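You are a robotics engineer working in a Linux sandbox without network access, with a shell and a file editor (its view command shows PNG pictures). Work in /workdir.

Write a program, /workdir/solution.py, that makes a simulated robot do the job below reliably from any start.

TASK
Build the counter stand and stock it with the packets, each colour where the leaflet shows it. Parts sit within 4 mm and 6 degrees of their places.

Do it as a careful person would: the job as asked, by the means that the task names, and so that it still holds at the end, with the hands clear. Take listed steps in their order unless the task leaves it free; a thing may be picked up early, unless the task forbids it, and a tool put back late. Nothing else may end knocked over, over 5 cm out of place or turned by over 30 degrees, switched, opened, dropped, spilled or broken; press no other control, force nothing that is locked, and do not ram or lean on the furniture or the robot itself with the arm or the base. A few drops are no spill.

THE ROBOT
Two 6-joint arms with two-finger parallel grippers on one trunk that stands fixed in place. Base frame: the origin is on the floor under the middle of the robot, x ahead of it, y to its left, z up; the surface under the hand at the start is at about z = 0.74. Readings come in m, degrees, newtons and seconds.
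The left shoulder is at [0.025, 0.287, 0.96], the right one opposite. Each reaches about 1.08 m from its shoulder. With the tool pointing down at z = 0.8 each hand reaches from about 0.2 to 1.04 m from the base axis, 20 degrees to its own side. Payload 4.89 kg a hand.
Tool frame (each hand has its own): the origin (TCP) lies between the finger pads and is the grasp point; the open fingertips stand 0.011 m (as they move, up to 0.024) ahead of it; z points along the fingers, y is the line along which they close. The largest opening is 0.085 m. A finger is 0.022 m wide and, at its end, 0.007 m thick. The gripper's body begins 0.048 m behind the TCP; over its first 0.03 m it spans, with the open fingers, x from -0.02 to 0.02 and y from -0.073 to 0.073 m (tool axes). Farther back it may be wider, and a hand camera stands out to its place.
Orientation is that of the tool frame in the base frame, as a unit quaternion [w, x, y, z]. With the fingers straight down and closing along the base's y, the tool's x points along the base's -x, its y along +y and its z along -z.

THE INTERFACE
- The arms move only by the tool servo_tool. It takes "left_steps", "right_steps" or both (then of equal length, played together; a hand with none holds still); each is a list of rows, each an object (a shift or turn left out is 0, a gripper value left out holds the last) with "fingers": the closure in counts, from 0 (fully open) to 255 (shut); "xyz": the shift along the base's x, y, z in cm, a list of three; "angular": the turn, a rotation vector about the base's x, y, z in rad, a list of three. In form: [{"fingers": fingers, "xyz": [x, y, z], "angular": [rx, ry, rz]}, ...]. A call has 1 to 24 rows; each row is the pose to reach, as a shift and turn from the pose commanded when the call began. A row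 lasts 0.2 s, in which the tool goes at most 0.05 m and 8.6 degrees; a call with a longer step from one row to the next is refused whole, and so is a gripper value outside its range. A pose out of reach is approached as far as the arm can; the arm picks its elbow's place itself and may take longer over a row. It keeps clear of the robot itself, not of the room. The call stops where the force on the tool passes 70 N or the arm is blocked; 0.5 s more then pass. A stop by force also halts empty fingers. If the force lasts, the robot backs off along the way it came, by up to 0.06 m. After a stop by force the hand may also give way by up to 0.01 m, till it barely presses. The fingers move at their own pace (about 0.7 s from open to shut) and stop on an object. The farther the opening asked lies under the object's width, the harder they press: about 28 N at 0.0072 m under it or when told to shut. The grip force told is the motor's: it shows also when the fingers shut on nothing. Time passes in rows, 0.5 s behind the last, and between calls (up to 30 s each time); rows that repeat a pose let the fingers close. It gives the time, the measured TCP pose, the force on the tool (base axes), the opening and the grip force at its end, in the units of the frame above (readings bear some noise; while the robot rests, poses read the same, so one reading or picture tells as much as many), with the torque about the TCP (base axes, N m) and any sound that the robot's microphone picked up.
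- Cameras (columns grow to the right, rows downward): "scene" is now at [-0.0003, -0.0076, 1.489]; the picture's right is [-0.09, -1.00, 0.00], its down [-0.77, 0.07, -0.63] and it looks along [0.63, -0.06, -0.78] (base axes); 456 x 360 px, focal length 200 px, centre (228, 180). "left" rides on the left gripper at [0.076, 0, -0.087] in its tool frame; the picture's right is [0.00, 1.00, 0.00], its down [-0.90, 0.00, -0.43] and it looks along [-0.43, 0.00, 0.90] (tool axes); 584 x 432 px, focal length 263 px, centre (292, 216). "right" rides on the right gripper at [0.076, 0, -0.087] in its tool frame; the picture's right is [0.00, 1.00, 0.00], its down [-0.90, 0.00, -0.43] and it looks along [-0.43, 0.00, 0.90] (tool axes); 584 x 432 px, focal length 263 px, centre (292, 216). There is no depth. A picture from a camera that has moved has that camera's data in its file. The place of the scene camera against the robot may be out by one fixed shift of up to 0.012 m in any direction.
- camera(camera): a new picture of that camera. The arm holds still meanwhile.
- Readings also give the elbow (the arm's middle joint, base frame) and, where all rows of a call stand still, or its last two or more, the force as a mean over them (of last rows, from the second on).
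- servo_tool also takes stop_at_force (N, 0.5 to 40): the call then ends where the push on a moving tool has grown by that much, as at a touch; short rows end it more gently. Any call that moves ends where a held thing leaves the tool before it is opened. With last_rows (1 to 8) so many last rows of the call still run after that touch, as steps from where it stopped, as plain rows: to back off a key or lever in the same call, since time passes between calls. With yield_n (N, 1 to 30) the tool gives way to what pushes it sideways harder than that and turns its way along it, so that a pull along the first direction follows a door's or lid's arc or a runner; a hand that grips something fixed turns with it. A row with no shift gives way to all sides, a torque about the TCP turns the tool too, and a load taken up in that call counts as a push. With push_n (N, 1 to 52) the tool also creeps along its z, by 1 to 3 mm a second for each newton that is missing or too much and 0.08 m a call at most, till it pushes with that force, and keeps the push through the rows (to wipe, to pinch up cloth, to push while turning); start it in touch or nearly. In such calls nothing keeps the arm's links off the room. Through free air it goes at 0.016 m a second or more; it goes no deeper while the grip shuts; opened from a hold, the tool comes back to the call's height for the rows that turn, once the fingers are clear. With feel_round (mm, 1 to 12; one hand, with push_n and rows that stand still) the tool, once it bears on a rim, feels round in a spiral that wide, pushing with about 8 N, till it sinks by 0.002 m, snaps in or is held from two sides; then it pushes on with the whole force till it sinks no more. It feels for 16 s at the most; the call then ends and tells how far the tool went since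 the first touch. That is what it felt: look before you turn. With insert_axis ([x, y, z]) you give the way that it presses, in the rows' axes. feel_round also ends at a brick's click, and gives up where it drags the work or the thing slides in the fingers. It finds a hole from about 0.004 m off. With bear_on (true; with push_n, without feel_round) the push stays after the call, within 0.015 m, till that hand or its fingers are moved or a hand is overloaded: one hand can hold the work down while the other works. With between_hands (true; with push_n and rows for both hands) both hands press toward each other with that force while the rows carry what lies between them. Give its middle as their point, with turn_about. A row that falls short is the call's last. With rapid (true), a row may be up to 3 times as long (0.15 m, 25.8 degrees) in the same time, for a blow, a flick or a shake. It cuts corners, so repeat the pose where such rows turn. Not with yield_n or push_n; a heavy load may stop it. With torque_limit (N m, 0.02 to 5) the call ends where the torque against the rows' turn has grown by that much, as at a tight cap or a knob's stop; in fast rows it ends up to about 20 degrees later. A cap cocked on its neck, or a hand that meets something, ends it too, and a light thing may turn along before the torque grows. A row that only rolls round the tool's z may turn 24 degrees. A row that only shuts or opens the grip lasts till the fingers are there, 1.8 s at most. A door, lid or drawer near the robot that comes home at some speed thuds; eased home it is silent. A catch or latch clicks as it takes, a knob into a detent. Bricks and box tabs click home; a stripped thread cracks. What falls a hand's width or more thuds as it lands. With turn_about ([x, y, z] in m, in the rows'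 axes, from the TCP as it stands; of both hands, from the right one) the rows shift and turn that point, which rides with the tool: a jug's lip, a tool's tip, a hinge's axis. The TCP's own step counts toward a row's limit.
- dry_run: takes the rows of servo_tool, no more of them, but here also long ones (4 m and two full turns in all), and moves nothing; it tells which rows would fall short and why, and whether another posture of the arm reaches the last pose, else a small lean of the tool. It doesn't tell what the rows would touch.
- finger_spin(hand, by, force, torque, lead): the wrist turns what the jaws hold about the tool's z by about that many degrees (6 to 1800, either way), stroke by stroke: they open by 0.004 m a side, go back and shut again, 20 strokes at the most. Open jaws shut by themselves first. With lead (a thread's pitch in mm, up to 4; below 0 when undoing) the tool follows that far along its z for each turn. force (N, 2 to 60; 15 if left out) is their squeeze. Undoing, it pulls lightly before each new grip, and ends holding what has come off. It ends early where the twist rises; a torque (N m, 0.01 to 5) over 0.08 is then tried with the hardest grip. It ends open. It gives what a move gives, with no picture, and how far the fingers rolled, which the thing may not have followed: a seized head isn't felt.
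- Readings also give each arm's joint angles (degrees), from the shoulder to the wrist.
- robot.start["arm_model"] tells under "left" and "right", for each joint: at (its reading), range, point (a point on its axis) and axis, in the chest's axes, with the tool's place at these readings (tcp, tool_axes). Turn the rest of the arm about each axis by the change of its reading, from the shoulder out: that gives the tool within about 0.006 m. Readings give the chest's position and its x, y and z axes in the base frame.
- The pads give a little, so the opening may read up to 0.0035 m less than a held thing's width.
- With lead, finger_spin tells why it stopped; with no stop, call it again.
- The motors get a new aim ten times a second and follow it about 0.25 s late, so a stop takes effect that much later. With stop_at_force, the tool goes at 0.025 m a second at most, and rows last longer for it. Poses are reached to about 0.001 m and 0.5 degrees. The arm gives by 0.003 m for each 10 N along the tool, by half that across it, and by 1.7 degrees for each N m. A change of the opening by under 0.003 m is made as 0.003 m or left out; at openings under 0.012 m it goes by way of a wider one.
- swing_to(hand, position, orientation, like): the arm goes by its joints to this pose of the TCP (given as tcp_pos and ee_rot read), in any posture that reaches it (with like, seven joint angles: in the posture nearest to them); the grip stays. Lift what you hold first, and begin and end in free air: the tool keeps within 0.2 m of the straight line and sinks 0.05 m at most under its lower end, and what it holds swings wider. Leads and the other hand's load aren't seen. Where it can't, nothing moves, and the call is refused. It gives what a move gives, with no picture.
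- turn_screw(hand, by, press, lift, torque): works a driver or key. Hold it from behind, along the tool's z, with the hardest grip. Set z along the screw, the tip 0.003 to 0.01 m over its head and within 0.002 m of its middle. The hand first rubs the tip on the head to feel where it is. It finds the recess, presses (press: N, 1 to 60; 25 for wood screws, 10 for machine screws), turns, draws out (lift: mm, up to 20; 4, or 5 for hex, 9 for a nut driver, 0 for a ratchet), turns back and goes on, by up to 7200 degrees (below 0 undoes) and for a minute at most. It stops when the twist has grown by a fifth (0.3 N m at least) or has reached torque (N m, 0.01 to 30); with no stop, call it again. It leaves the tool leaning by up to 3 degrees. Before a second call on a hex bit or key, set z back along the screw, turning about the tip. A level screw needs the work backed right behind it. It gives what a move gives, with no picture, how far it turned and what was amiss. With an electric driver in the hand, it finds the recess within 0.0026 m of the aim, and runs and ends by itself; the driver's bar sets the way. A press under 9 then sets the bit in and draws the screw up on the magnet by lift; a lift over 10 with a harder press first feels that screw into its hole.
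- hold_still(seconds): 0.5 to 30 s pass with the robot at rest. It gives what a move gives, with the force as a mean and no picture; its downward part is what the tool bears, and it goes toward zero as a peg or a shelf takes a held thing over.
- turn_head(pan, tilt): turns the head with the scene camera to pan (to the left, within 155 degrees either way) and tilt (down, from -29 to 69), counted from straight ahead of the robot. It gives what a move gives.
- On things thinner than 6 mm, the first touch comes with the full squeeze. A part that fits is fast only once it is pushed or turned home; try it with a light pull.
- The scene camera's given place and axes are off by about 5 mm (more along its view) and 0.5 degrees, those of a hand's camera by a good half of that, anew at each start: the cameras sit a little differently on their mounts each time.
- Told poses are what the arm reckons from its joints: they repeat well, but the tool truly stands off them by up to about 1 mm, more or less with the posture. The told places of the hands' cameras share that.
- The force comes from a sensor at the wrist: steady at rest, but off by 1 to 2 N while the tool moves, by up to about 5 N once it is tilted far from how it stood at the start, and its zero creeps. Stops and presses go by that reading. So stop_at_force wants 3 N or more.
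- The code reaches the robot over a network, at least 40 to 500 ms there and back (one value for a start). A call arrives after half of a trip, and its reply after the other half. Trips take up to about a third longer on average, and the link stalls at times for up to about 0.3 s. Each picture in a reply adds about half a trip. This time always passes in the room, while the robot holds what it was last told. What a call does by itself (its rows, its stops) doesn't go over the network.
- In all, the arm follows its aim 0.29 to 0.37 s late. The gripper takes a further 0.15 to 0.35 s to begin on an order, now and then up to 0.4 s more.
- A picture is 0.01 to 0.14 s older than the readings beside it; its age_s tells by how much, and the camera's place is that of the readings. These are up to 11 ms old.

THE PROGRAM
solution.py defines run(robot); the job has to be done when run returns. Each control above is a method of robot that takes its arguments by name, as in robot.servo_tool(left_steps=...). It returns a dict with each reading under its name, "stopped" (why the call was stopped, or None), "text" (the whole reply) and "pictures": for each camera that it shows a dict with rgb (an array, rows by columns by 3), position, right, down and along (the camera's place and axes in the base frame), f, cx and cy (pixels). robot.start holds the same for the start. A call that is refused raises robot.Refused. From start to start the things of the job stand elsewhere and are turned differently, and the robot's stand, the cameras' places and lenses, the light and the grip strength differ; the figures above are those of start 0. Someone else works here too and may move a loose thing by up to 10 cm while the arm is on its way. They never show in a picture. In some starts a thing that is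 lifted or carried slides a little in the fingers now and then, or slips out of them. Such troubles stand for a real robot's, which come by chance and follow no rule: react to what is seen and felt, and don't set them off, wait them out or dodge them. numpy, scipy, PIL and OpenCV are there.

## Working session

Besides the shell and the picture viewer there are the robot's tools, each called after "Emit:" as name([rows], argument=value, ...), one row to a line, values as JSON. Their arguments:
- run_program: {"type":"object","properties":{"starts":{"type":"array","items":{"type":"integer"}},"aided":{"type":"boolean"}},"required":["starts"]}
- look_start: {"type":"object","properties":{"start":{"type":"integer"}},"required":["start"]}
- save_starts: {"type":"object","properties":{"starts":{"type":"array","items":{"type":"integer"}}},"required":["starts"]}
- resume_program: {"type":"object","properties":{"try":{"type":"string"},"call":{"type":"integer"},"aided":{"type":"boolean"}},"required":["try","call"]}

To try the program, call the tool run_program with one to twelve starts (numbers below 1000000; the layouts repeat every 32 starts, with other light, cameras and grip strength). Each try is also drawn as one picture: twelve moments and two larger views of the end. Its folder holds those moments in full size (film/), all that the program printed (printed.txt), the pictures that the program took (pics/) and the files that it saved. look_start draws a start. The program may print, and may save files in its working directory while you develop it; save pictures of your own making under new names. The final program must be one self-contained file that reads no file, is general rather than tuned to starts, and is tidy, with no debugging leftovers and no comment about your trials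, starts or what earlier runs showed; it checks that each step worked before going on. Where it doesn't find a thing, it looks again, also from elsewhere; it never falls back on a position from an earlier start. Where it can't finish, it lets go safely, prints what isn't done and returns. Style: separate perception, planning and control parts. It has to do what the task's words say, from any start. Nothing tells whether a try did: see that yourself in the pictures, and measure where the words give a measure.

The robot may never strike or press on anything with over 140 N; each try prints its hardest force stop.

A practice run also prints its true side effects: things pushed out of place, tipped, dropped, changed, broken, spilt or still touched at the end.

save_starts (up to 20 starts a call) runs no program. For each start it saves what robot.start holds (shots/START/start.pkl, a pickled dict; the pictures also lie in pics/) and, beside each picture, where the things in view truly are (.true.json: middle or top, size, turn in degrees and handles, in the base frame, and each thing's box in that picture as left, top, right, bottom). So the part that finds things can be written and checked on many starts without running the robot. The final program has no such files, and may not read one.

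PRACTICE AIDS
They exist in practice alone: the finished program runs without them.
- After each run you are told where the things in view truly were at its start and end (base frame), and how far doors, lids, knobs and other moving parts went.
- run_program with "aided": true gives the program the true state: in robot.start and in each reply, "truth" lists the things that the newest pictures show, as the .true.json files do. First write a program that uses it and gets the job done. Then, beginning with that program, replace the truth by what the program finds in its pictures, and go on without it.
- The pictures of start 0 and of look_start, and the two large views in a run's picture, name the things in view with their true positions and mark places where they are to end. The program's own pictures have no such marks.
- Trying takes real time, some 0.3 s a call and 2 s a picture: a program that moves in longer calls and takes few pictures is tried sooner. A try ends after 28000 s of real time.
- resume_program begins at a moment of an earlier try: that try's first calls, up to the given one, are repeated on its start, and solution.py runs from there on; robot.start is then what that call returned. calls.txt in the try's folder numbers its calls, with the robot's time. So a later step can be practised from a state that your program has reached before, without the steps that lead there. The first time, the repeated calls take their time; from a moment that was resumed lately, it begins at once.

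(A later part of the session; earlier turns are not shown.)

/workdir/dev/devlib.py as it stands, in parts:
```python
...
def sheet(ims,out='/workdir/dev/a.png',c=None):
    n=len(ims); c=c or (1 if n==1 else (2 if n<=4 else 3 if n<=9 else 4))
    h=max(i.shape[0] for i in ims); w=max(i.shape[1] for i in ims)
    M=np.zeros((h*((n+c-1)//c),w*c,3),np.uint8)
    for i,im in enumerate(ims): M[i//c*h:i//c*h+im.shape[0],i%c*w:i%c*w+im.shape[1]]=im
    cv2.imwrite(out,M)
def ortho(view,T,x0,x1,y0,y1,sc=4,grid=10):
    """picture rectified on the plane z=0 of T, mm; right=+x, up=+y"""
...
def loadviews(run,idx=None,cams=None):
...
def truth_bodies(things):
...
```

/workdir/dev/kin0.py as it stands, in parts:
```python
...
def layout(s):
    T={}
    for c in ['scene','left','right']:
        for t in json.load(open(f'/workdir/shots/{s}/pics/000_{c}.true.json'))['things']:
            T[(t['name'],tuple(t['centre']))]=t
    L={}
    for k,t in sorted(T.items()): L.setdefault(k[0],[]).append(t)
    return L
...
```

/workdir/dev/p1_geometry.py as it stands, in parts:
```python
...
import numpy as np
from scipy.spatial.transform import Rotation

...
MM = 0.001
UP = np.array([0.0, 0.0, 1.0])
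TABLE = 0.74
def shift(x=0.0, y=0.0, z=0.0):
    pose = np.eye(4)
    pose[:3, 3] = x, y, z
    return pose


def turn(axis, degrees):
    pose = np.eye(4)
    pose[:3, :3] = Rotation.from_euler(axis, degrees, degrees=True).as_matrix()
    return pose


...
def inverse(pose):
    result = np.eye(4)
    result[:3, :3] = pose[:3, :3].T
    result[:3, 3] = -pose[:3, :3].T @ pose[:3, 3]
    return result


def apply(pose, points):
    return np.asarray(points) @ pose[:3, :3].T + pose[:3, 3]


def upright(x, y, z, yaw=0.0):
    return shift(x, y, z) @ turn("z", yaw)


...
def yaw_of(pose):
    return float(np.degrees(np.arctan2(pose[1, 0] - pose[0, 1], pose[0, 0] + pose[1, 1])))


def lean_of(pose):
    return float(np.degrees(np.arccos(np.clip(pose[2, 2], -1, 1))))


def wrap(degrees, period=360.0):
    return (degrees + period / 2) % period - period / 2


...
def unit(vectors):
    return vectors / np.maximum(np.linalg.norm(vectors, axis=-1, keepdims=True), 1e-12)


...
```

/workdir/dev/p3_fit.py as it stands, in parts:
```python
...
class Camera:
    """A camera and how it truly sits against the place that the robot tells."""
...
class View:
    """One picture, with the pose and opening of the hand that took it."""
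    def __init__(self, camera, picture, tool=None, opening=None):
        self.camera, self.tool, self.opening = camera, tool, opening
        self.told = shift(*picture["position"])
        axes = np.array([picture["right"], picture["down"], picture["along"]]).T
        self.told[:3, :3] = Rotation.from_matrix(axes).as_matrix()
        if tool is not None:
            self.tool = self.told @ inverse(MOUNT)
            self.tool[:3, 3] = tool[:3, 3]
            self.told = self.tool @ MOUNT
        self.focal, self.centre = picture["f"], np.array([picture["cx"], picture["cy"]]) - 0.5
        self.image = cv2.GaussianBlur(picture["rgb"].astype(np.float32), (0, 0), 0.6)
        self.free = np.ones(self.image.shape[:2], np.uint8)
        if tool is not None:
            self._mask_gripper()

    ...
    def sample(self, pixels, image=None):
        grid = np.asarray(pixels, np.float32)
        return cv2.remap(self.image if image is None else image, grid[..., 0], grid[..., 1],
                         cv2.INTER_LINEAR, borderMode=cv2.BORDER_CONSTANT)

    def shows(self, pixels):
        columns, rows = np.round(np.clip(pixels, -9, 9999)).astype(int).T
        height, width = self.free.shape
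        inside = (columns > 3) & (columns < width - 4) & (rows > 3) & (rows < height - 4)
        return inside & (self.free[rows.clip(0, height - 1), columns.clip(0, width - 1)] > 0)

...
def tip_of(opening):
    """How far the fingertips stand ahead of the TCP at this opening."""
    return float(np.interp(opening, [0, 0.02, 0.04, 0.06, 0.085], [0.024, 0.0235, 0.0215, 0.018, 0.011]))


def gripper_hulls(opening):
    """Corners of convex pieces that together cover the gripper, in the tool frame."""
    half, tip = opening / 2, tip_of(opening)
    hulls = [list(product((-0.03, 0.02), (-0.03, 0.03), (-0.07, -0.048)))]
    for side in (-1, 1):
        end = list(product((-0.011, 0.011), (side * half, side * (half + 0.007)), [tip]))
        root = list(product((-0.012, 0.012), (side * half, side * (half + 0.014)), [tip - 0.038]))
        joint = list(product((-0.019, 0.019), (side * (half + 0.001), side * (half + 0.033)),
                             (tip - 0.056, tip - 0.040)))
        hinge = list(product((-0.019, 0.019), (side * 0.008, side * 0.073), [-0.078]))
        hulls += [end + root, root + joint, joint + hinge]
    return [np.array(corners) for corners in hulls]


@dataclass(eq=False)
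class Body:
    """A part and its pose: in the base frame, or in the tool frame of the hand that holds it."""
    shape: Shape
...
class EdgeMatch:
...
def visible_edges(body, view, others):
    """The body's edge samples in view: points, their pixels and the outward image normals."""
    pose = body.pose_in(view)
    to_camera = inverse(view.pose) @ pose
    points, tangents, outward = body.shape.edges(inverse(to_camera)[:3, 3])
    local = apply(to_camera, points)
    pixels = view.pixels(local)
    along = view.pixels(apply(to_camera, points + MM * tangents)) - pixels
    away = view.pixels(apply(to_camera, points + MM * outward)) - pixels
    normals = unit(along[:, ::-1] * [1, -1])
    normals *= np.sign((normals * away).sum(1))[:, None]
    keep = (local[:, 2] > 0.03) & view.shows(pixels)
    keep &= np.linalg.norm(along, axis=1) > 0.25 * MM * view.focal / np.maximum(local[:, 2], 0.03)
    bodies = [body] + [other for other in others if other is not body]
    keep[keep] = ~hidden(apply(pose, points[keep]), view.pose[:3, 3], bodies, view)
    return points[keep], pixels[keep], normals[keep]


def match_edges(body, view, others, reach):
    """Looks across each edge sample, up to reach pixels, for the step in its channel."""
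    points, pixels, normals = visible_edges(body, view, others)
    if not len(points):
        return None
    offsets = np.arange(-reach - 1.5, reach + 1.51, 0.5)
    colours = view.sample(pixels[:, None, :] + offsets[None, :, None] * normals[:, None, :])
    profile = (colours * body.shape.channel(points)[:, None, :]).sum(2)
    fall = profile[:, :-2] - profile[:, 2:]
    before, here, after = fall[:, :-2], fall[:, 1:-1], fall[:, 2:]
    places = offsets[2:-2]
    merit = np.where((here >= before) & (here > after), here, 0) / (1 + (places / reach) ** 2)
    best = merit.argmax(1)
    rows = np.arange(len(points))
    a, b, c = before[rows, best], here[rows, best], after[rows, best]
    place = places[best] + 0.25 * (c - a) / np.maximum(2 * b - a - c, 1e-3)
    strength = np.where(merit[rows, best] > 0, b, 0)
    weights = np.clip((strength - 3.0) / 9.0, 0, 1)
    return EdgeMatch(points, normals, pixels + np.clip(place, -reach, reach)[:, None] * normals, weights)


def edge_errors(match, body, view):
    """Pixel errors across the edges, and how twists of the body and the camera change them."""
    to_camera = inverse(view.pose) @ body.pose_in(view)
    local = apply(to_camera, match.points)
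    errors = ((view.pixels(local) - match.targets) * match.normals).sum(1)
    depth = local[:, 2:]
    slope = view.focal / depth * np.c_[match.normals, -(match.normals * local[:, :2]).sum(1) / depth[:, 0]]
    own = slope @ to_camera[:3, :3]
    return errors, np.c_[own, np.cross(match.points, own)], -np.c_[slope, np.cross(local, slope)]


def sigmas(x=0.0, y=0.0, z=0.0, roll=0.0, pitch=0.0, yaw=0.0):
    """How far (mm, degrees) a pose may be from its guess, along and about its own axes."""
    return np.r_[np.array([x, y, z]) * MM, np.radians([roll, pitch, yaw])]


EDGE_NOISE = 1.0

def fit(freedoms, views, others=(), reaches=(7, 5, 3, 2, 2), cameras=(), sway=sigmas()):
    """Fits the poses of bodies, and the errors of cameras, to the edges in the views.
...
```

View /workdir/dev/a.png

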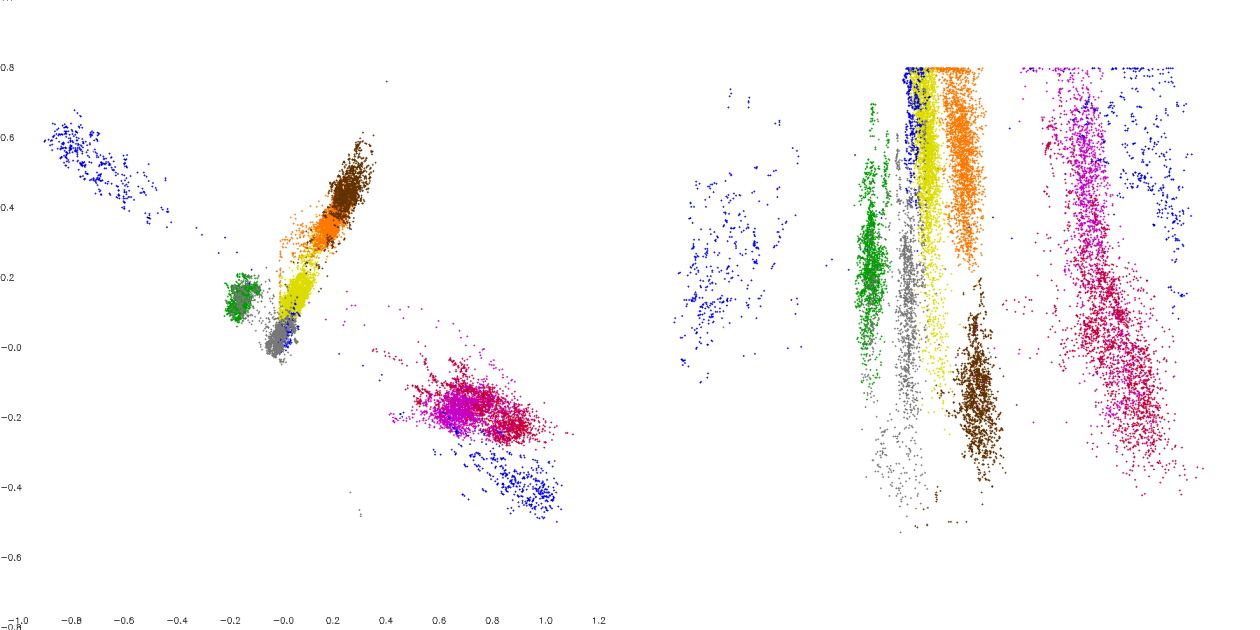

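```bash
cd /workdir && cat > dev/p2_shapes.py <<'E'


# =====================================================================================
# The parts. Each frame has z up and, in the finished stand, x pointing to the back.
# =====================================================================================

@dataclass(frozen=True)
class Tint:
    """A kind of colour: ranges of ln(red / green), of ln(green / blue) and of ln(red / blue)."""
    red: tuple
    yellow: tuple
    warm: tuple = (-9, 9)
    darkest: float = 30

    def __call__(self, colours):
        """How well each colour fits, from 0 to 1."""
        r, g, b = np.moveaxis(np.log(np.maximum(colours, 0) + 6), -1, 0)
        share = np.clip((colours.max(-1) - self.darkest) / 15, 0, 1)
        for value, (low, high) in ((r - g, self.red), (g - b, self.yellow), (r - b, self.warm)):
            share = share * np.clip(0.5 + np.minimum(value - low, high - value) / 0.05, 0, 1)
        return share


WOOD = Tint((-0.04, 0.45), (0.25, 0.9))
CREAM = Tint((-0.04, 0.18), (0.05, 0.3), (0.1, 0.42), darkest=90)
CRIMSON = Tint((0.36, 1.3), (-0.36, 0.1))
PINK = Tint((0.42, 1.4), (-0.65, -0.2))
GREEN = Tint((-1.3, -0.32), (0.22, 0.9))
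WHITE = Tint((-0.07, 0.09), (-0.08, 0.13), darkest=100)
TABLE_GREEN = Tint((-0.35, -0.1), (0.05, 0.3))

WOOD_LIGHT = np.array([1.0, 0.0, -0.5])
CREAM_LIGHT = np.array([0.15, 0.3, 0.55])


def block(x0, x1, y0, y1, z0, z1):
    """A box given in mm, as its lowest and highest corner in m."""
    return np.sort(np.array([[x0, y0, z0], [x1, y1, z1]], float), axis=0) * MM


def within(points, boxes, margin=0.0):
    if not len(boxes):
        return np.zeros(len(points), bool)
    spots = points[:, None, :]
    return ((spots > boxes[:, 0] - margin) & (spots < boxes[:, 1] + margin)).all(2).any(1)


def lattice(low, high, step):
    """Points that fill a box, corners included, at most a step apart."""
    counts = np.ceil((high - low) / step).astype(int) + 1
    return np.array(list(product(*(np.linspace(a, b, n) for a, b, n in zip(low, high, counts)))))


class Shape:
    """Boxes, holes and upright cylinders of one tint, with sample points along their edges.

    With light, the upper face at each edge is brighter, in that mix of the colour channels,
    than what lies beside it. Without, only the outline counts. The shape looks the same
    after a turn of period degrees about z.
    """

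    def __init__(self, name, tint, solids=(), holes=(), rods=(), rings=(), light=None, period=360):
        self.name, self.tint, self.light, self.period = name, tint, light, period
        self.solids = np.array(solids).reshape(-1, 2, 3)
        self.holes = np.array(holes).reshape(-1, 2, 3)
        self.rods = np.array(rods, float).reshape(-1, 5) * MM
        samples = self._creases() + [sample for ring in rings for sample in self._ring(*ring)]
        self.creases = np.array(samples).reshape(-1, 4, 3)
        cores = [[[x - 0.85 * r, y - 0.85 * r, z0], [x + 0.85 * r, y + 0.85 * r, z1]]
                 for x, y, r, z0, z1 in self.rods]
        self.blocks = np.concatenate([self.solids, np.array(cores).reshape(-1, 2, 3)])
        self.bounds = np.array([self.blocks[:, 0].min(0), self.blocks[:, 1].max(0)])
        self.middle = self.bounds.mean(0)
        self.skin = np.concatenate([lattice(*corners, 0.012) for corners in self.blocks])

    def _filled(self, points):
        return within(points, self.solids) & ~within(points, self.holes)

    def _creases(self):
        """(point, tangent, face normal, face normal) along every outer edge of the boxes."""
        axes, samples = np.eye(3), {}
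        signs = list(product((-1, 1), repeat=2))
        for corners, along in product(np.concatenate([self.solids, self.holes]), range(3)):
            a, b = [k for k in (2, 1, 0) if k != along]
            low, high = corners[:, along]
            count = round(2.5 * np.sqrt((high - low) / MM))
            for i, j in product((0, 1), repeat=2):
                points = np.zeros((count, 3))
                points[:, along] = low + (high - low) * (np.arange(count) + 2) / (count + 3)
                points[:, a], points[:, b] = corners[i, a], corners[j, b]
                filled = np.array([self._filled(points + 1e-4 * (s * axes[a] + t * axes[b]))
                                   for s, t in signs]).T
                for point, quadrants in zip(points, filled):
                    if quadrants.sum() == 1:
                        s, t = signs[quadrants.argmax()]
                        key = (along, *np.round(point / 2e-4))
                        samples[key] = point, axes[along], -s * axes[a], -t * axes[b]
        return list(samples.values())

    @staticmethod
    def _ring(x, y, z, radius, outward):
        angles = np.linspace(0, 2 * np.pi, max(12, round(4 * radius)), endpoint=False)
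        rays = np.c_[np.cos(angles), np.sin(angles), np.zeros(len(angles))]
        return [((np.array([x, y, z]) + radius * ray) * MM, np.cross(UP, ray), UP, outward * ray)
                for ray in rays]

    def edges(self, eye, up):
        """Points, tangents and outward directions of the edges that face the eye."""
        points, tangents, first, second = self.creases.transpose(1, 0, 2)
        sight = unit(eye - points)
        facing = (sight * first).sum(1), (sight * second).sum(1)
        both = (facing[0] > 0.03) & (facing[1] > 0.03)
        leads = np.where(both, first @ up > second @ up, facing[0] > facing[1])
        lit = (np.maximum(first @ up, second @ up) > 0.7) & (np.where(leads, *facing) > 0.2)
        keep = np.where(both, lit & (self.light is not None), np.maximum(*facing) > 0.12)
        groups = [(points[keep], tangents[keep], np.where(leads[:, None], second, first)[keep])]
        for x, y, radius, z0, z1 in self.rods:
            heights = np.arange(z0 + 0.002, z1 - 0.001, 0.003)
            to_eye = np.array([eye[0] - x, eye[1] - y, 0.0])
            distance = np.linalg.norm(to_eye)
            near = radius / max(distance, radius)
            for side in (-1, 1) if near < 0.35 else ():
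                ray = (near * to_eye + side * np.sqrt(1 - near ** 2) * np.cross(UP, to_eye)) / distance
                line = np.array([x, y, 0.0]) + radius * ray + heights[:, None] * UP
                groups.append((line, np.tile(UP, (len(line), 1)), np.tile(ray, (len(line), 1))))
        return [np.concatenate(column) for column in zip(*groups)]


def pocket_row(x, z0, z1):
    walls = block(x - 37, x + 37, -107, 107, z0, z1)
    return walls, [block(x - 33, x + 33, y - 33, y + 33, z0 + 1, z1) for y in (-70, 0, 70)]


def base_shape():
    walls, pockets = pocket_row(-94, 12, 24)
    slots = [block(-27.55, 73.55, y - 3.55, y + 3.55, 0, 12.6) for y in (-117, 117)]
    return Shape("base", WOOD, [block(-135, 135, -133, 133, 0, 12.6), walls], pockets + slots,
                 rods=[(119.6, y, 12, 13, 41.5) for y in (-85, 85)],
                 rings=[(119.6, y, 41.5, r, s) for y in (-85, 85) for r, s in ((12, 1), (6.6, -1))],
                 light=lambda p: np.where((p[:, 2:] > 0.014) & (p[:, :1] < 0), CREAM_LIGHT, WOOD_LIGHT))


def shelf_shape():
    walls, pockets = pocket_row(0, 0, 15)
    ears = [block(-20, 20, 107 * s, 127 * s, 0, 12) for s in (-1, 1)]
    slots = [block(-10.8, 10.8, 113.2 * s, 120.8 * s, 0, 12) for s in (-1, 1)]
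    return Shape("shelf", CREAM, [walls] + ears, pockets + slots,
                 light=lambda p: np.tile(CREAM_LIGHT, (len(p), 1)), period=180)


BASE, SHELF = base_shape(), shelf_shape()
SIDE = Shape("side", CRIMSON, [block(-50, 50, -3, 3, 0, 11), block(-76, 2, -3, 3, 11, 46),
                               block(2, 76, -3, 3, 11, 81), block(-49, -29, -3, 3, 46, 60),
                               block(29, 49, -3, 3, 81, 95)])
POST = Shape("post", WOOD, rods=[(0, 0, 6, 1, 115), (0, 0, 4, 115, 132)], rings=[(0, 0, 132, 3, 1)], period=0)
HEADER = Shape("header", CRIMSON, [block(-7, 7, -110, 110, 0, 60)], period=180)
E
python3 - <<'E'
s=open('/workdir/dev/p3_fit.py').read()
a=s.index('def match_edges'); b=s.index('def edge_errors')
s=s[:a]+'''def edge_strength(shape, points, colours):
    """How strongly each row of colours, taken half a pixel apart, steps off the shape."""
    if shape.light is not None:
        profile = (colours * shape.light(points)[:, None, :]).sum(2)
        return profile[:, :-2] - profile[:, 2:]
    share = np.pad(shape.tint(colours), ((0, 0), (3, 3)), mode="edge")
    gate = share[:, :-8] * (1 if len(shape.rods) else 1 - share[:, 8:])
    gate = cv2.dilate(gate.astype(np.float32), np.ones((1, 5)))
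    return 0.7 * np.linalg.norm(colours[:, :-2] - colours[:, 2:], axis=2) * gate


def match_edges(body, view, others, reach):
    """Looks across each edge sample, up to reach pixels, for the edge in the picture."""
    points, pixels, normals = visible_edges(body, view, others)
    if not len(points):
        return None
    offsets = np.arange(-reach - 1.5, reach + 1.51, 0.5)
    colours = view.sample(pixels[:, None, :] + offsets[None, :, None] * normals[:, None, :])
    fall = edge_strength(body.shape, points, colours)
    before, here, after = fall[:, :-2], fall[:, 1:-1], fall[:, 2:]
    places = offsets[2:-2]
    merit = np.where((here >= before) & (here > after), here, 0) / (1 + (places / reach) ** 2)
    best = merit.argmax(1)
    rows = np.arange(len(points))
    a, b, c = before[rows, best], here[rows, best], after[rows, best]
    place = places[best] + 0.25 * (c - a) / np.maximum(2 * b - a - c, 1e-3)
    strength = np.where(merit[rows, best] > 0, b, 0)
    weights = np.clip((strength - 2.5) / 8.0, 0, 1)
    return EdgeMatch(points, normals, pixels + np.clip(place, -reach, reach)[:, None] * normals, weights)


'''+s[b:]
s=s.replace("body.shape.edges(inverse(to_camera)[:3, 3])","body.shape.edges(inverse(to_camera)[:3, 3], pose[2, :3])")
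a=s.index('def gripper_hulls'); b=s.index('@dataclass(eq=False)')
s=s[:a]+'''def gripper_hulls(opening):
    """Corners of convex pieces that together cover the gripper, in the tool frame."""
    half, tip = opening / 2, tip_of(opening)
    elbow = np.interp(opening, [0, 0.085], [0.062, 0.073]), np.interp(opening, [0, 0.085], [-0.06, -0.088])
    hulls = [list(product((-0.02, 0.02), (-0.024, 0.024), (-0.07, -0.048)))]
    for side in (-1, 1):
        def corners(depth, across, along):
            return list(product((-depth, depth), side * np.array(across), along))
        end = corners(0.011, (half, half + 0.007), [tip])
        pad = corners(0.011, (half, half + 0.013), (tip - 0.007, tip - 0.036))
        joint = corners(0.014, (half + 0.002, half + 0.031), (tip - 0.046, tip - 0.052))
        hinge = corners(0.019, (0.006, 0.02), [-0.076]) + corners(0.016, [elbow[0]], [elbow[1]])
        hulls += [end + pad, pad[1::2] + joint, joint + hinge + corners(0.019, (half, half + 0.012), [tip - 0.052])]
    return [np.array(corners) for corners in hulls]


'''+s[b:]
s=s.replace("        self.free = np.ones(self.image.shape[:2], np.uint8)\n","        self.free = np.ones(self.image.shape[:2], np.uint8)\n        self._tinted = {}\n")
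s=s.replace("    def shows(self, pixels):",'''    def tinted(self, tint):
        if tint not in self._tinted:
            self._tinted[tint] = tint(self.image).astype(np.float32)
        return self._tinted[tint]

    def flattened(self, image, corner, cells, step):
        """The image laid on a level grid from the corner on (rows along x), and where it shows."""
        plane = (inverse(self.pose) @ shift(*corner))[:3][:, [1, 0, 3]] * [step, step, 1]
        lens = np.array([[self.focal, 0, self.centre[0]], [0, self.focal, self.centre[1]], [0, 0, 1]])
        flat, shown = (cv2.warpPerspective(picture, lens @ plane, (int(cells[1]), int(cells[0])),
                                           flags=cv2.INTER_LINEAR | cv2.WARP_INVERSE_MAP)
                       for picture in (image, self.free))
        depth = plane[2, 2] + np.add.outer(plane[2, 1] * np.arange(cells[0]), plane[2, 0] * np.arange(cells[1]))
        return flat, (shown > 0) & (depth > 0.03)

    def shows(self, pixels):''')
open('/workdir/dev/p3_fit.py','w').write(s)
E
cat > dev/p4_find.py <<'E'


# =====================================================================================
# Perception, second part: finding the table and the parts.
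# =====================================================================================

TABLE_SIZE = np.array([0.8, 1.2])
CELL = 0.002
LAYER = 0.006


def find_table(view):
    """The near right corner of the table top, or None."""
    corner, step = np.array([0.1, -1.1]), 0.005
    share, shown = view.flattened(view.tinted(TABLE_GREEN), (*corner, TABLE), (260, 420), step)
    mask = cv2.morphologyEx(((share > 0.4) & shown).astype(np.uint8), cv2.MORPH_OPEN, np.ones((3, 3)))
    _, labels, stats, _ = cv2.connectedComponentsWithStats(mask)
    areas = stats[:, cv2.CC_STAT_AREA] * (np.arange(len(stats)) > 0)
    if areas.max() * step ** 2 < 0.1:
        return None
    return corner + step * np.percentile(np.argwhere(areas[labels] > 0.12 * areas.max()), 0.3, axis=0)


def around(point, radius):
    """A square area, as its lowest and highest x and y."""
    return np.array([point[:2] - radius, point[:2] + radius])


def occupancy(views, tint, corner, cells):
    """For a level grid, how much the views agree that each point has the tint."""
    flats = [view.flattened(view.tinted(tint), corner, cells, CELL) for view in views]
    share, shown = (np.array(column) for column in zip(*flats))
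    count = shown.sum(0)
    mean = (share * shown).sum(0) / np.maximum(count, 1)
    least = np.where(shown, share, 1).min(0)
    sure = np.minimum(0.4 + 0.3 * count, 1) if len(views) > 1 else 1
    return np.where(count > 0, sure * (mean + least) / 2, 0.3).astype(np.float32)


def template(shape, rest):
    """Points well inside the resting shape, and points just around it."""
    core = np.concatenate([lattice(*(np.array([low, high]) + np.minimum((high - low) / 2, 0.005) * [[1], [-1]]), 0.01)
                           for low, high in shape.blocks])
    halo = lattice(shape.bounds[0] - 0.01, shape.bounds[1] + 0.01, 0.007)
    halo = apply(rest, halo[~within(halo, shape.blocks, 0.007) & within(halo, shape.blocks, 0.013)])
    core = apply(rest, core)
    halo = halo[(halo[:, 2] > core[:, 2].min() - 0.004) & (halo[:, 2] < core[:, 2].max() + 0.015)]
    draw = np.random.default_rng(0)
    return [points[draw.permutation(len(points))[:90]] for points in (core, halo)]


def candidates(shape, views, rests, area, count):
    """The poses, resting in one of the given ways within the area, that the colours suit best."""
    pad = int(np.linalg.norm(np.abs(shape.bounds).max(0) + 0.02) / CELL)
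    spots = np.ceil((area[1] - area[0]) / CELL).astype(int)
    stride = 1 if shape is POST else 2
    layers, found = {}, []

    def layer(index):
        if index not in layers:
            layers[index] = occupancy(views, shape.tint, (*(area[0] - pad * CELL), TABLE + index * LAYER),
                                      spots + 2 * pad)
        return layers[index]

    def mean_at(points):
        cells = np.round((points - TABLE * UP) / [CELL, CELL, LAYER]).astype(int) + [pad, pad, 0]
        return sum(layer(k)[i:i + spots[0]:stride, j:j + spots[1]:stride] for i, j, k in cells) / len(cells)

    for rest in rests:
        core, halo = template(shape, rest)
        yaws = np.arange(0, max(shape.period if lean_of(rest) < 5 else 360, 1), 4)
        scores = np.array([mean_at(apply(turn("z", yaw), core)) - 0.8 * mean_at(apply(turn("z", yaw), halo))
                           for yaw in yaws])
        peaks = (scores == maximum_filter(scores, (7, 9, 9), mode=("wrap", "nearest", "nearest"))) & (scores > 0.15)
        found += [(scores[k, i, j], upright(*(area[0] + CELL * stride * np.array([i, j])), 0, yaws[k]) @ rest)
                  for k, i, j in np.argwhere(peaks)]
    return sorted(found, key=lambda entry: -entry[0])[:count]


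def overlap(a, b):
    """The share of one body that lies in or right at the other."""
    return within(apply(inverse(b.pose) @ a.pose, a.shape.skin), b.shape.blocks, 0.002).mean()


def find_parts(shape, views, rests, area, count, known=()):
    """Up to count bodies of the shape, other than the known ones, that the views bear out."""
    tried = []
    for score, pose in candidates(shape, views, rests, area, 4 + 3 * count):
        body = Body(shape, pose)
        if all(overlap(body, other) < 0.5 for other in known):
            fit({body: sigmas(5, 5, 2, 1, 1, 4 if shape.period else 0)}, views, known, sway=UNSURE)
            tried.append((body.matched + score, body))
    found = []
    for merit, body in sorted(tried, key=lambda entry: -entry[0]):
        if merit > 0.9 and body.seen > 40 and all(overlap(body, other) < 0.15 for other in found + list(known)):
            body.merit = merit
            found.append(body)
    return found[:count]
E
sed -i 's/^from scipy.spatial.transform import Rotation/from scipy.ndimage import maximum_filter\nfrom scipy.spatial.transform import Rotation/' dev/p1_geometry.py
sed -i 's/^EDGE_NOISE = 1.0/EDGE_NOISE = 1.0\nUNSURE = sigmas(2.5, 2.5, 2.5, 0.4, 0.4, 0.4)/' dev/p3_fit.py
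cat > /tmp/a.py <<'E'
exec(open('/workdir/dev/devlib.py').read())
sys.path.insert(0,'/workdir/dev'); from kin0 import layout
e=[]
for s in range(32):
    st=pickle.load(open(f'shots/{s}/start.pkl','rb')); L=layout(s)
    e.append((find_table(View(Camera('scene'),st['pictures']['scene']))-L['header sign'][0]['centre'][:2])*1000)
print(np.min(e,0),np.max(e,0))
for s in (35,40,41,49,54,60):
    V,c=loadviews(f'runs/012_start{s}'); vs=[V[i] for i in range(4)]
    B=truth_bodies([t for v in V.values() for t in v.truth])
    c0=B['header'][0].pose[:2,3]+[-.575,-.312]; area=np.array([c0+0.05,c0+TABLE_SIZE-0.05])
    known=[]
    for sh,n,z in ((BASE,1,0),(SHELF,2,.0037),(SIDE,2,.0037),(HEADER,1,.0037),(POST,2,.0037)):
        t=time.time(); F=find_parts(sh,vs,[shift(z=TABLE+z)],area,n+1,known); t=time.time()-t
        out=[]
        for b in F:
            tb=min(B[sh.name],key=lambda q:np.linalg.norm(q.pose[:3,3]-b.pose[:3,3]))
            out.append('%s yaw %.1f m %.2f merit %.2f'%(np.round((b.pose-tb.pose)[:3,3]*1000,1),wrap(yaw_of(b.pose)-yaw_of(tb.pose),sh.period or 1),b.matched,b.merit))
        print(s,sh.name,'%.1fs'%t,' | '.join(out)); known+=F[:n]
E
python3 /tmp/a.py
```

```text
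[-595. -332.] [-560. -290.]
35 base 1.5s [ 4.4 -0.8 -0.6] yaw -0.1 m 0.67 merit 1.08
35 shelf 1.0s [ 5.5 -0.9 -0.4] yaw -0.1 m 0.78 merit 1.31 | [ 4.5 -1.   0.1] yaw -0.2 m 0.76 merit 1.10
35 side 1.6s [ 5.2  1.6 -0.9] yaw 0.3 m 0.79 merit 1.63 | [ 5.1  1.5 -0.8] yaw 0.1 m 0.75 merit 1.60
35 header 0.7s [ 5.9 -3.8 -0.9] yaw -0.7 m 0.87 merit 1.36
35 post 0.7s [ 0.8 -2.4 -1.2] yaw 0.0 m 0.83 merit 1.75 | [ 1.1 -0.2 -1.1] yaw 0.0 m 0.88 merit 1.70 | [-234.  -420.4    0.1] yaw 0.0 m 0.45 merit 0.99
40 base 1.3s [-0.1  3.   0.5] yaw -0.0 m 0.66 merit 1.15
40 shelf 0.9s [-0.4  4.4  0.2] yaw 0.0 m 0.75 merit 1.66 | [-0.8  4.2 -0.5] yaw -0.1 m 0.68 merit 1.61
40 side 1.5s [-0.4  4.2  0.1] yaw -0.2 m 0.71 merit 1.48 | [-1.1  5.1 -0.6] yaw -0.4 m 0.69 merit 1.43
40 header 0.9s [ 4.4 -5.6 -2.4] yaw -0.3 m 0.87 merit 1.33
40 post 0.8s [-3.2  1.6 -0.7] yaw 0.0 m 0.85 merit 1.73 | [ 3.8  1.8 -0.5] yaw 0.0 m 0.98 merit 1.65 | [37.   8.6 -0.3] yaw 0.0 m 0.60 merit 1.15
41 base 1.5s [ 1.  -0.   0.4] yaw -0.2 m 0.64 merit 1.10
41 shelf 0.9s [ 0.4 -2.6 -0.7] yaw -0.4 m 0.76 merit 1.55 | [ 0.2 -2.3 -0.3] yaw -0.1 m 0.71 merit 1.54
41 side 1.4s [ 0.7  1.5 -1.8] yaw 0.0 m 0.72 merit 1.53 | [-0.3  0.4 -1.3] yaw 1.1 m 0.64 merit 1.49
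41 header 0.7s [ 4.3 -2.4 -0.8] yaw -0.6 m 0.74 merit 1.18
41 post 0.6s [-3.  -0.2 -1.3] yaw -0.0 m 0.89 merit 1.77 | [-5.1 -1.9 -1.1] yaw -0.0 m 0.84 merit 1.75 | [-30.    3.2   0.1] yaw 0.0 m 0.58 merit 1.06
49 base 1.2s [ 3.  -1.4 -3. ] yaw -0.2 m 0.87 merit 1.35
49 shelf 0.9s [ 1.2 -1.4 -3.1] yaw 0.3 m 0.87 merit 1.82 | [ 1.6 -0.6 -3.2] yaw 0.2 m 0.86 merit 1.76
49 side 1.4s [-0.  -1.2 -2.3] yaw 0.3 m 0.65 merit 1.48 | [ 0.3 -2.4 -1.6] yaw 2.7 m 0.53 merit 1.39
49 header 0.6s [ 4.5 23.8 -2.4] yaw 0.2 m 0.45 merit 0.92
49 post 0.6s [-0.2 -2.2 -1.2] yaw 0.0 m 0.90 merit 1.79 | [-1.3 -2.7 -1.1] yaw 0.0 m 0.86 merit 1.78 | [-162.2 -419.1    0.2] yaw 0.0 m 0.59 merit 1.06
54 base 1.3s [ 1.4 -0.3 -1.9] yaw 0.5 m 0.87 merit 1.35
54 shelf 0.8s [-0.5 -0.8 -0.9] yaw 0.3 m 0.85 merit 1.79 | [-0.2  0.9 -2. ] yaw 0.2 m 0.76 merit 1.52
54 side 1.2s [ 1.5  0.5 -1.3] yaw 0.8 m 0.66 merit 1.46 | [ 1.8  0.1 -1.3] yaw 0.5 m 0.62 merit 1.43
54 header 0.7s [ 2.4  0.1 -3.3] yaw 0.2 m 0.85 merit 1.40
54 post 0.6s [ 1.3 -1.1 -0.6] yaw 0.0 m 0.92 merit 1.79 | [-2.3 -2.3 -1.3] yaw 0.0 m 0.86 merit 1.76 | [27.1  2.5 -0.3] yaw 0.0 m 0.53 merit 1.16
60 base 1.1s [ 2.   0.3 -0.9] yaw 0.2 m 0.88 merit 1.36
60 shelf 0.8s [ 1.   0.6 -0.7] yaw -0.0 m 0.87 merit 1.71 | [ 0.7  0.9 -0.9] yaw -0.0 m 0.86 merit 1.44
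60 side 1.1s [ 0.2  1.7 -0.7] yaw 0.2 m 0.75 merit 1.58 | [ 1.1  2.3 -1.5] yaw -0.3 m 0.72 merit 1.52
60 header 0.6s [ 7.3 -1.8 -2.4] yaw 0.2 m 0.87 merit 1.39
60 post 0.7s [-2.1 -0.7 -1.1] yaw 0.0 m 0.86 merit 1.77 | [-4.5 -0.4 -1. ] yaw -0.0 m 0.87 merit 1.76 | [-28.6   0.9   0.1] yaw 0.0 m 0.59 merit 1.09
```

```bash
cd /workdir && cat > /tmp/a.py <<'E'
exec(open('/workdir/dev/devlib.py').read())
for s in (35,40,41,49,54,60):
    V,c=loadviews(f'runs/012_start{s}')
    T={(t['name'],tuple(t['centre'])):t for v in V.values() for t in v.truth}
    for t in T.values():
        if t['name'] in('header sign',) or t['name'] not in ('stand base','stepped side','pocket shelf','sign post','shop packet'): print(s,{k:x for k,x in t.items() if k!='box'})
V,c=loadviews(8); print(sorted(V))
E
python3 /tmp/a.py | cut -c1-220; cat dev/e2.py | head -40
```

```text
35 {'name': 'header sign', 'centre': [0.905, -0.315, 0.774], 'size': [0.22, 0.014, 0.06], 'yaw': -90.0, 'tilt': 0, 'foot_top_z': [0.744, 0.804]}
40 {'name': 'header sign', 'centre': [0.955, -0.265, 0.774], 'size': [0.22, 0.014, 0.06], 'yaw': -90.0, 'tilt': 0, 'foot_top_z': [0.744, 0.804]}
41 {'name': 'header sign', 'centre': [0.905, -0.515, 0.774], 'size': [0.22, 0.014, 0.06], 'yaw': -90.0, 'tilt': 0, 'foot_top_z': [0.744, 0.804]}
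49 {'name': 'header sign', 'centre': [0.855, -0.315, 0.774], 'size': [0.22, 0.014, 0.06], 'yaw': -90.0, 'tilt': 0, 'foot_top_z': [0.744, 0.804]}
54 {'name': 'header sign', 'centre': [0.743, -0.365, 0.774], 'size': [0.22, 0.014, 0.06], 'yaw': -88.0, 'tilt': 0, 'foot_top_z': [0.744, 0.804]}
60 {'name': 'header sign', 'centre': [0.905, -0.515, 0.774], 'size': [0.22, 0.014, 0.06], 'yaw': -90.0, 'tilt': 0, 'foot_top_z': [0.744, 0.804]}
[0, 1, 2, 3, 4, 5, 6, 7, 8, 9, 10, 11, 12, 13, 14, 15, 16, 17, 18, 19, 20, 21, 22, 23, 24, 25, 26, 27, 28, 29]
def calib(H,b,target,poses):
    V=[]
    for yaw,pitch,d in poses:
        H.go(aimcam(target,d,yaw,pitch)); V.append(H.look())
    fit({b:sigmas(3,3,0,0,0,1)},V,cameras=[H.camera],reaches=(8,6,5,4,3,3,2),sway=sigmas(.3,.3,.3,.05,.05,.05))
    print('calib',mmdeg(b.pose),mmdeg(H.camera.error),b.matched)
def run(robot):
    L,R=hands(robot)
    L.go(shift(0.5,0.35,1.02)@DOWN)
    br=Body(BASE,upright(0.655,-0.115,0.74)); bl=Body(BASE,upright(0.655,-0.115,0.74))
    calib(R,br,[0.655,-0.115,0.76],[(0,-25,0.24),(45,20,0.26),(110,-10,0.26),(-60,-10,0.26)])
    R.go(aimcam([0.775,-0.2,0.78],0.15,0,-25)); R.look()
    R.go(aimcam([0.775,-0.2,0.78],0.15,0,10)); R.look()
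    R.go(aimcam([0.775,-0.03,0.78],0.15,90,10)); R.look()
    R.go(aimcam([0.70,0.0,0.752],0.17,90,-25)); R.look()
    R.go(shift(0.5,-0.35,1.02)@DOWN)
    calib(L,bl,[0.655,-0.085,0.76],[(0,-25,0.24),(-45,20,0.26),(-110,-10,0.26),(60,-10,0.26)])
    for t,d,yaw,pitch in [([.67,.11,.755],.2,0,-25),([.56,.11,.755],.15,0,-25),([.56,.11,.755],.15,0,25),([.67,.11,.755],.2,-90,10),([.57,.11,.755],.15,90,10)]:
        L.go(aimcam(t,d,yaw,pitch)); L.look()
    L.go(shift(0.65,0.15,0.98)@DOWN)
    for t,d,yaw,pitch in [([.76,.297,.86],.15,90,25),([.76,.317,.84],.19,0,15),([.76,.317,.84],.2,0,-25),([.645,.297,.835],.14,90,25)]:
        L.go(aimcam(t,d,yaw,pitch)); L.look()
    # header
    T=shift(0.805,-0.415,0.804)@turn('z',90)@DOWN
    R.go(moved(T,z=0.08),fingers=counts_for(0.035)); R.look()
    R.go(T,pace=0.02); R.set_fingers(255); say(R,'header'); R.go(moved(T,z=0.03),pace=0.01); R.go(moved(T,z=0.15,x=-0.1)); say(R); R.look()
    L.go(shift(0.5,0.3,1.05)@DOWN)
    S=shift(0.55,-0.1,0.98)@turn('y',0)@turn('z',0)@turn('x',60)@DOWN
    R.go(S); say(R)
    c=apply(S,[0,0,0.06])
    L.go(aimcam(c,0.22,-90,70)); L.look()
    L.go(aimcam(apply(S,[0.085,0,0.06]),0.15,-90,70)); L.look()
    L.go(shift(0.5,0.3,1.05)@DOWN)
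    R.go(moved(T,z=0.15,x=-0.1),moved(T,z=0.15),moved(T,z=0.02)); print(R.play([moved(T,z=0.02-0.003*i) for i in range(1,9)],stop_at_force=4)); say(R)
    R.set_fingers(counts_for(0.035)); R.go(moved(T,z=0.15),shift(0.5,-0.35,1.02)@DOWN)
    # post
    T=shift(0.76,0.297,0.855)@turn('z',90)@DOWN
    L.go(moved(T,z=0.08),fingers=counts_for(0.04)); L.look()
    L.go(T,pace=0.02); L.set_fingers(255); say(L,'post'); L.go(moved(T,z=0.04),pace=0.01); L.go(moved(T,z=0.15)); say(L); L.look()
    S=shift(0.55,0.0,0.98)@DOWN
```

```bash
cd /workdir && cat > /tmp/a.py <<'E'
exec(open('/workdir/dev/devlib.py').read())
W,c8=loadviews(8); V,c=loadviews(11); U,c10=loadviews(10)
for k in c: c[k].error=c8[k].error; c10[k].error=c8[k].error
ims=[ortho(V[5],shift(0.61,0.297,0.74)@turn('x',90),-130,210,-20,150,sc=2.4),
ortho(V[3],shift(0.805,-0.415,0.754)@turn('z',-90),-170,170,-330,60,sc=1.5,grid=20),
ortho(V[4],shift(0.61,0.297,0.754)@turn('z',-90),-110,280,-140,240,sc=1.5,grid=20),
ortho(U[4],shift(0.565,-0.285,0.74)@turn('x',90),-100,130,-20,60,sc=3.5),
ortho(V[1],shift(0.79,-0.415,0.74)@turn('z',-90)@turn('x',90),-170,170,-20,90,sc=2.4),
]
sheet(ims,c=3)
E
python3 /tmp/a.py
```

```text
(no output)
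```

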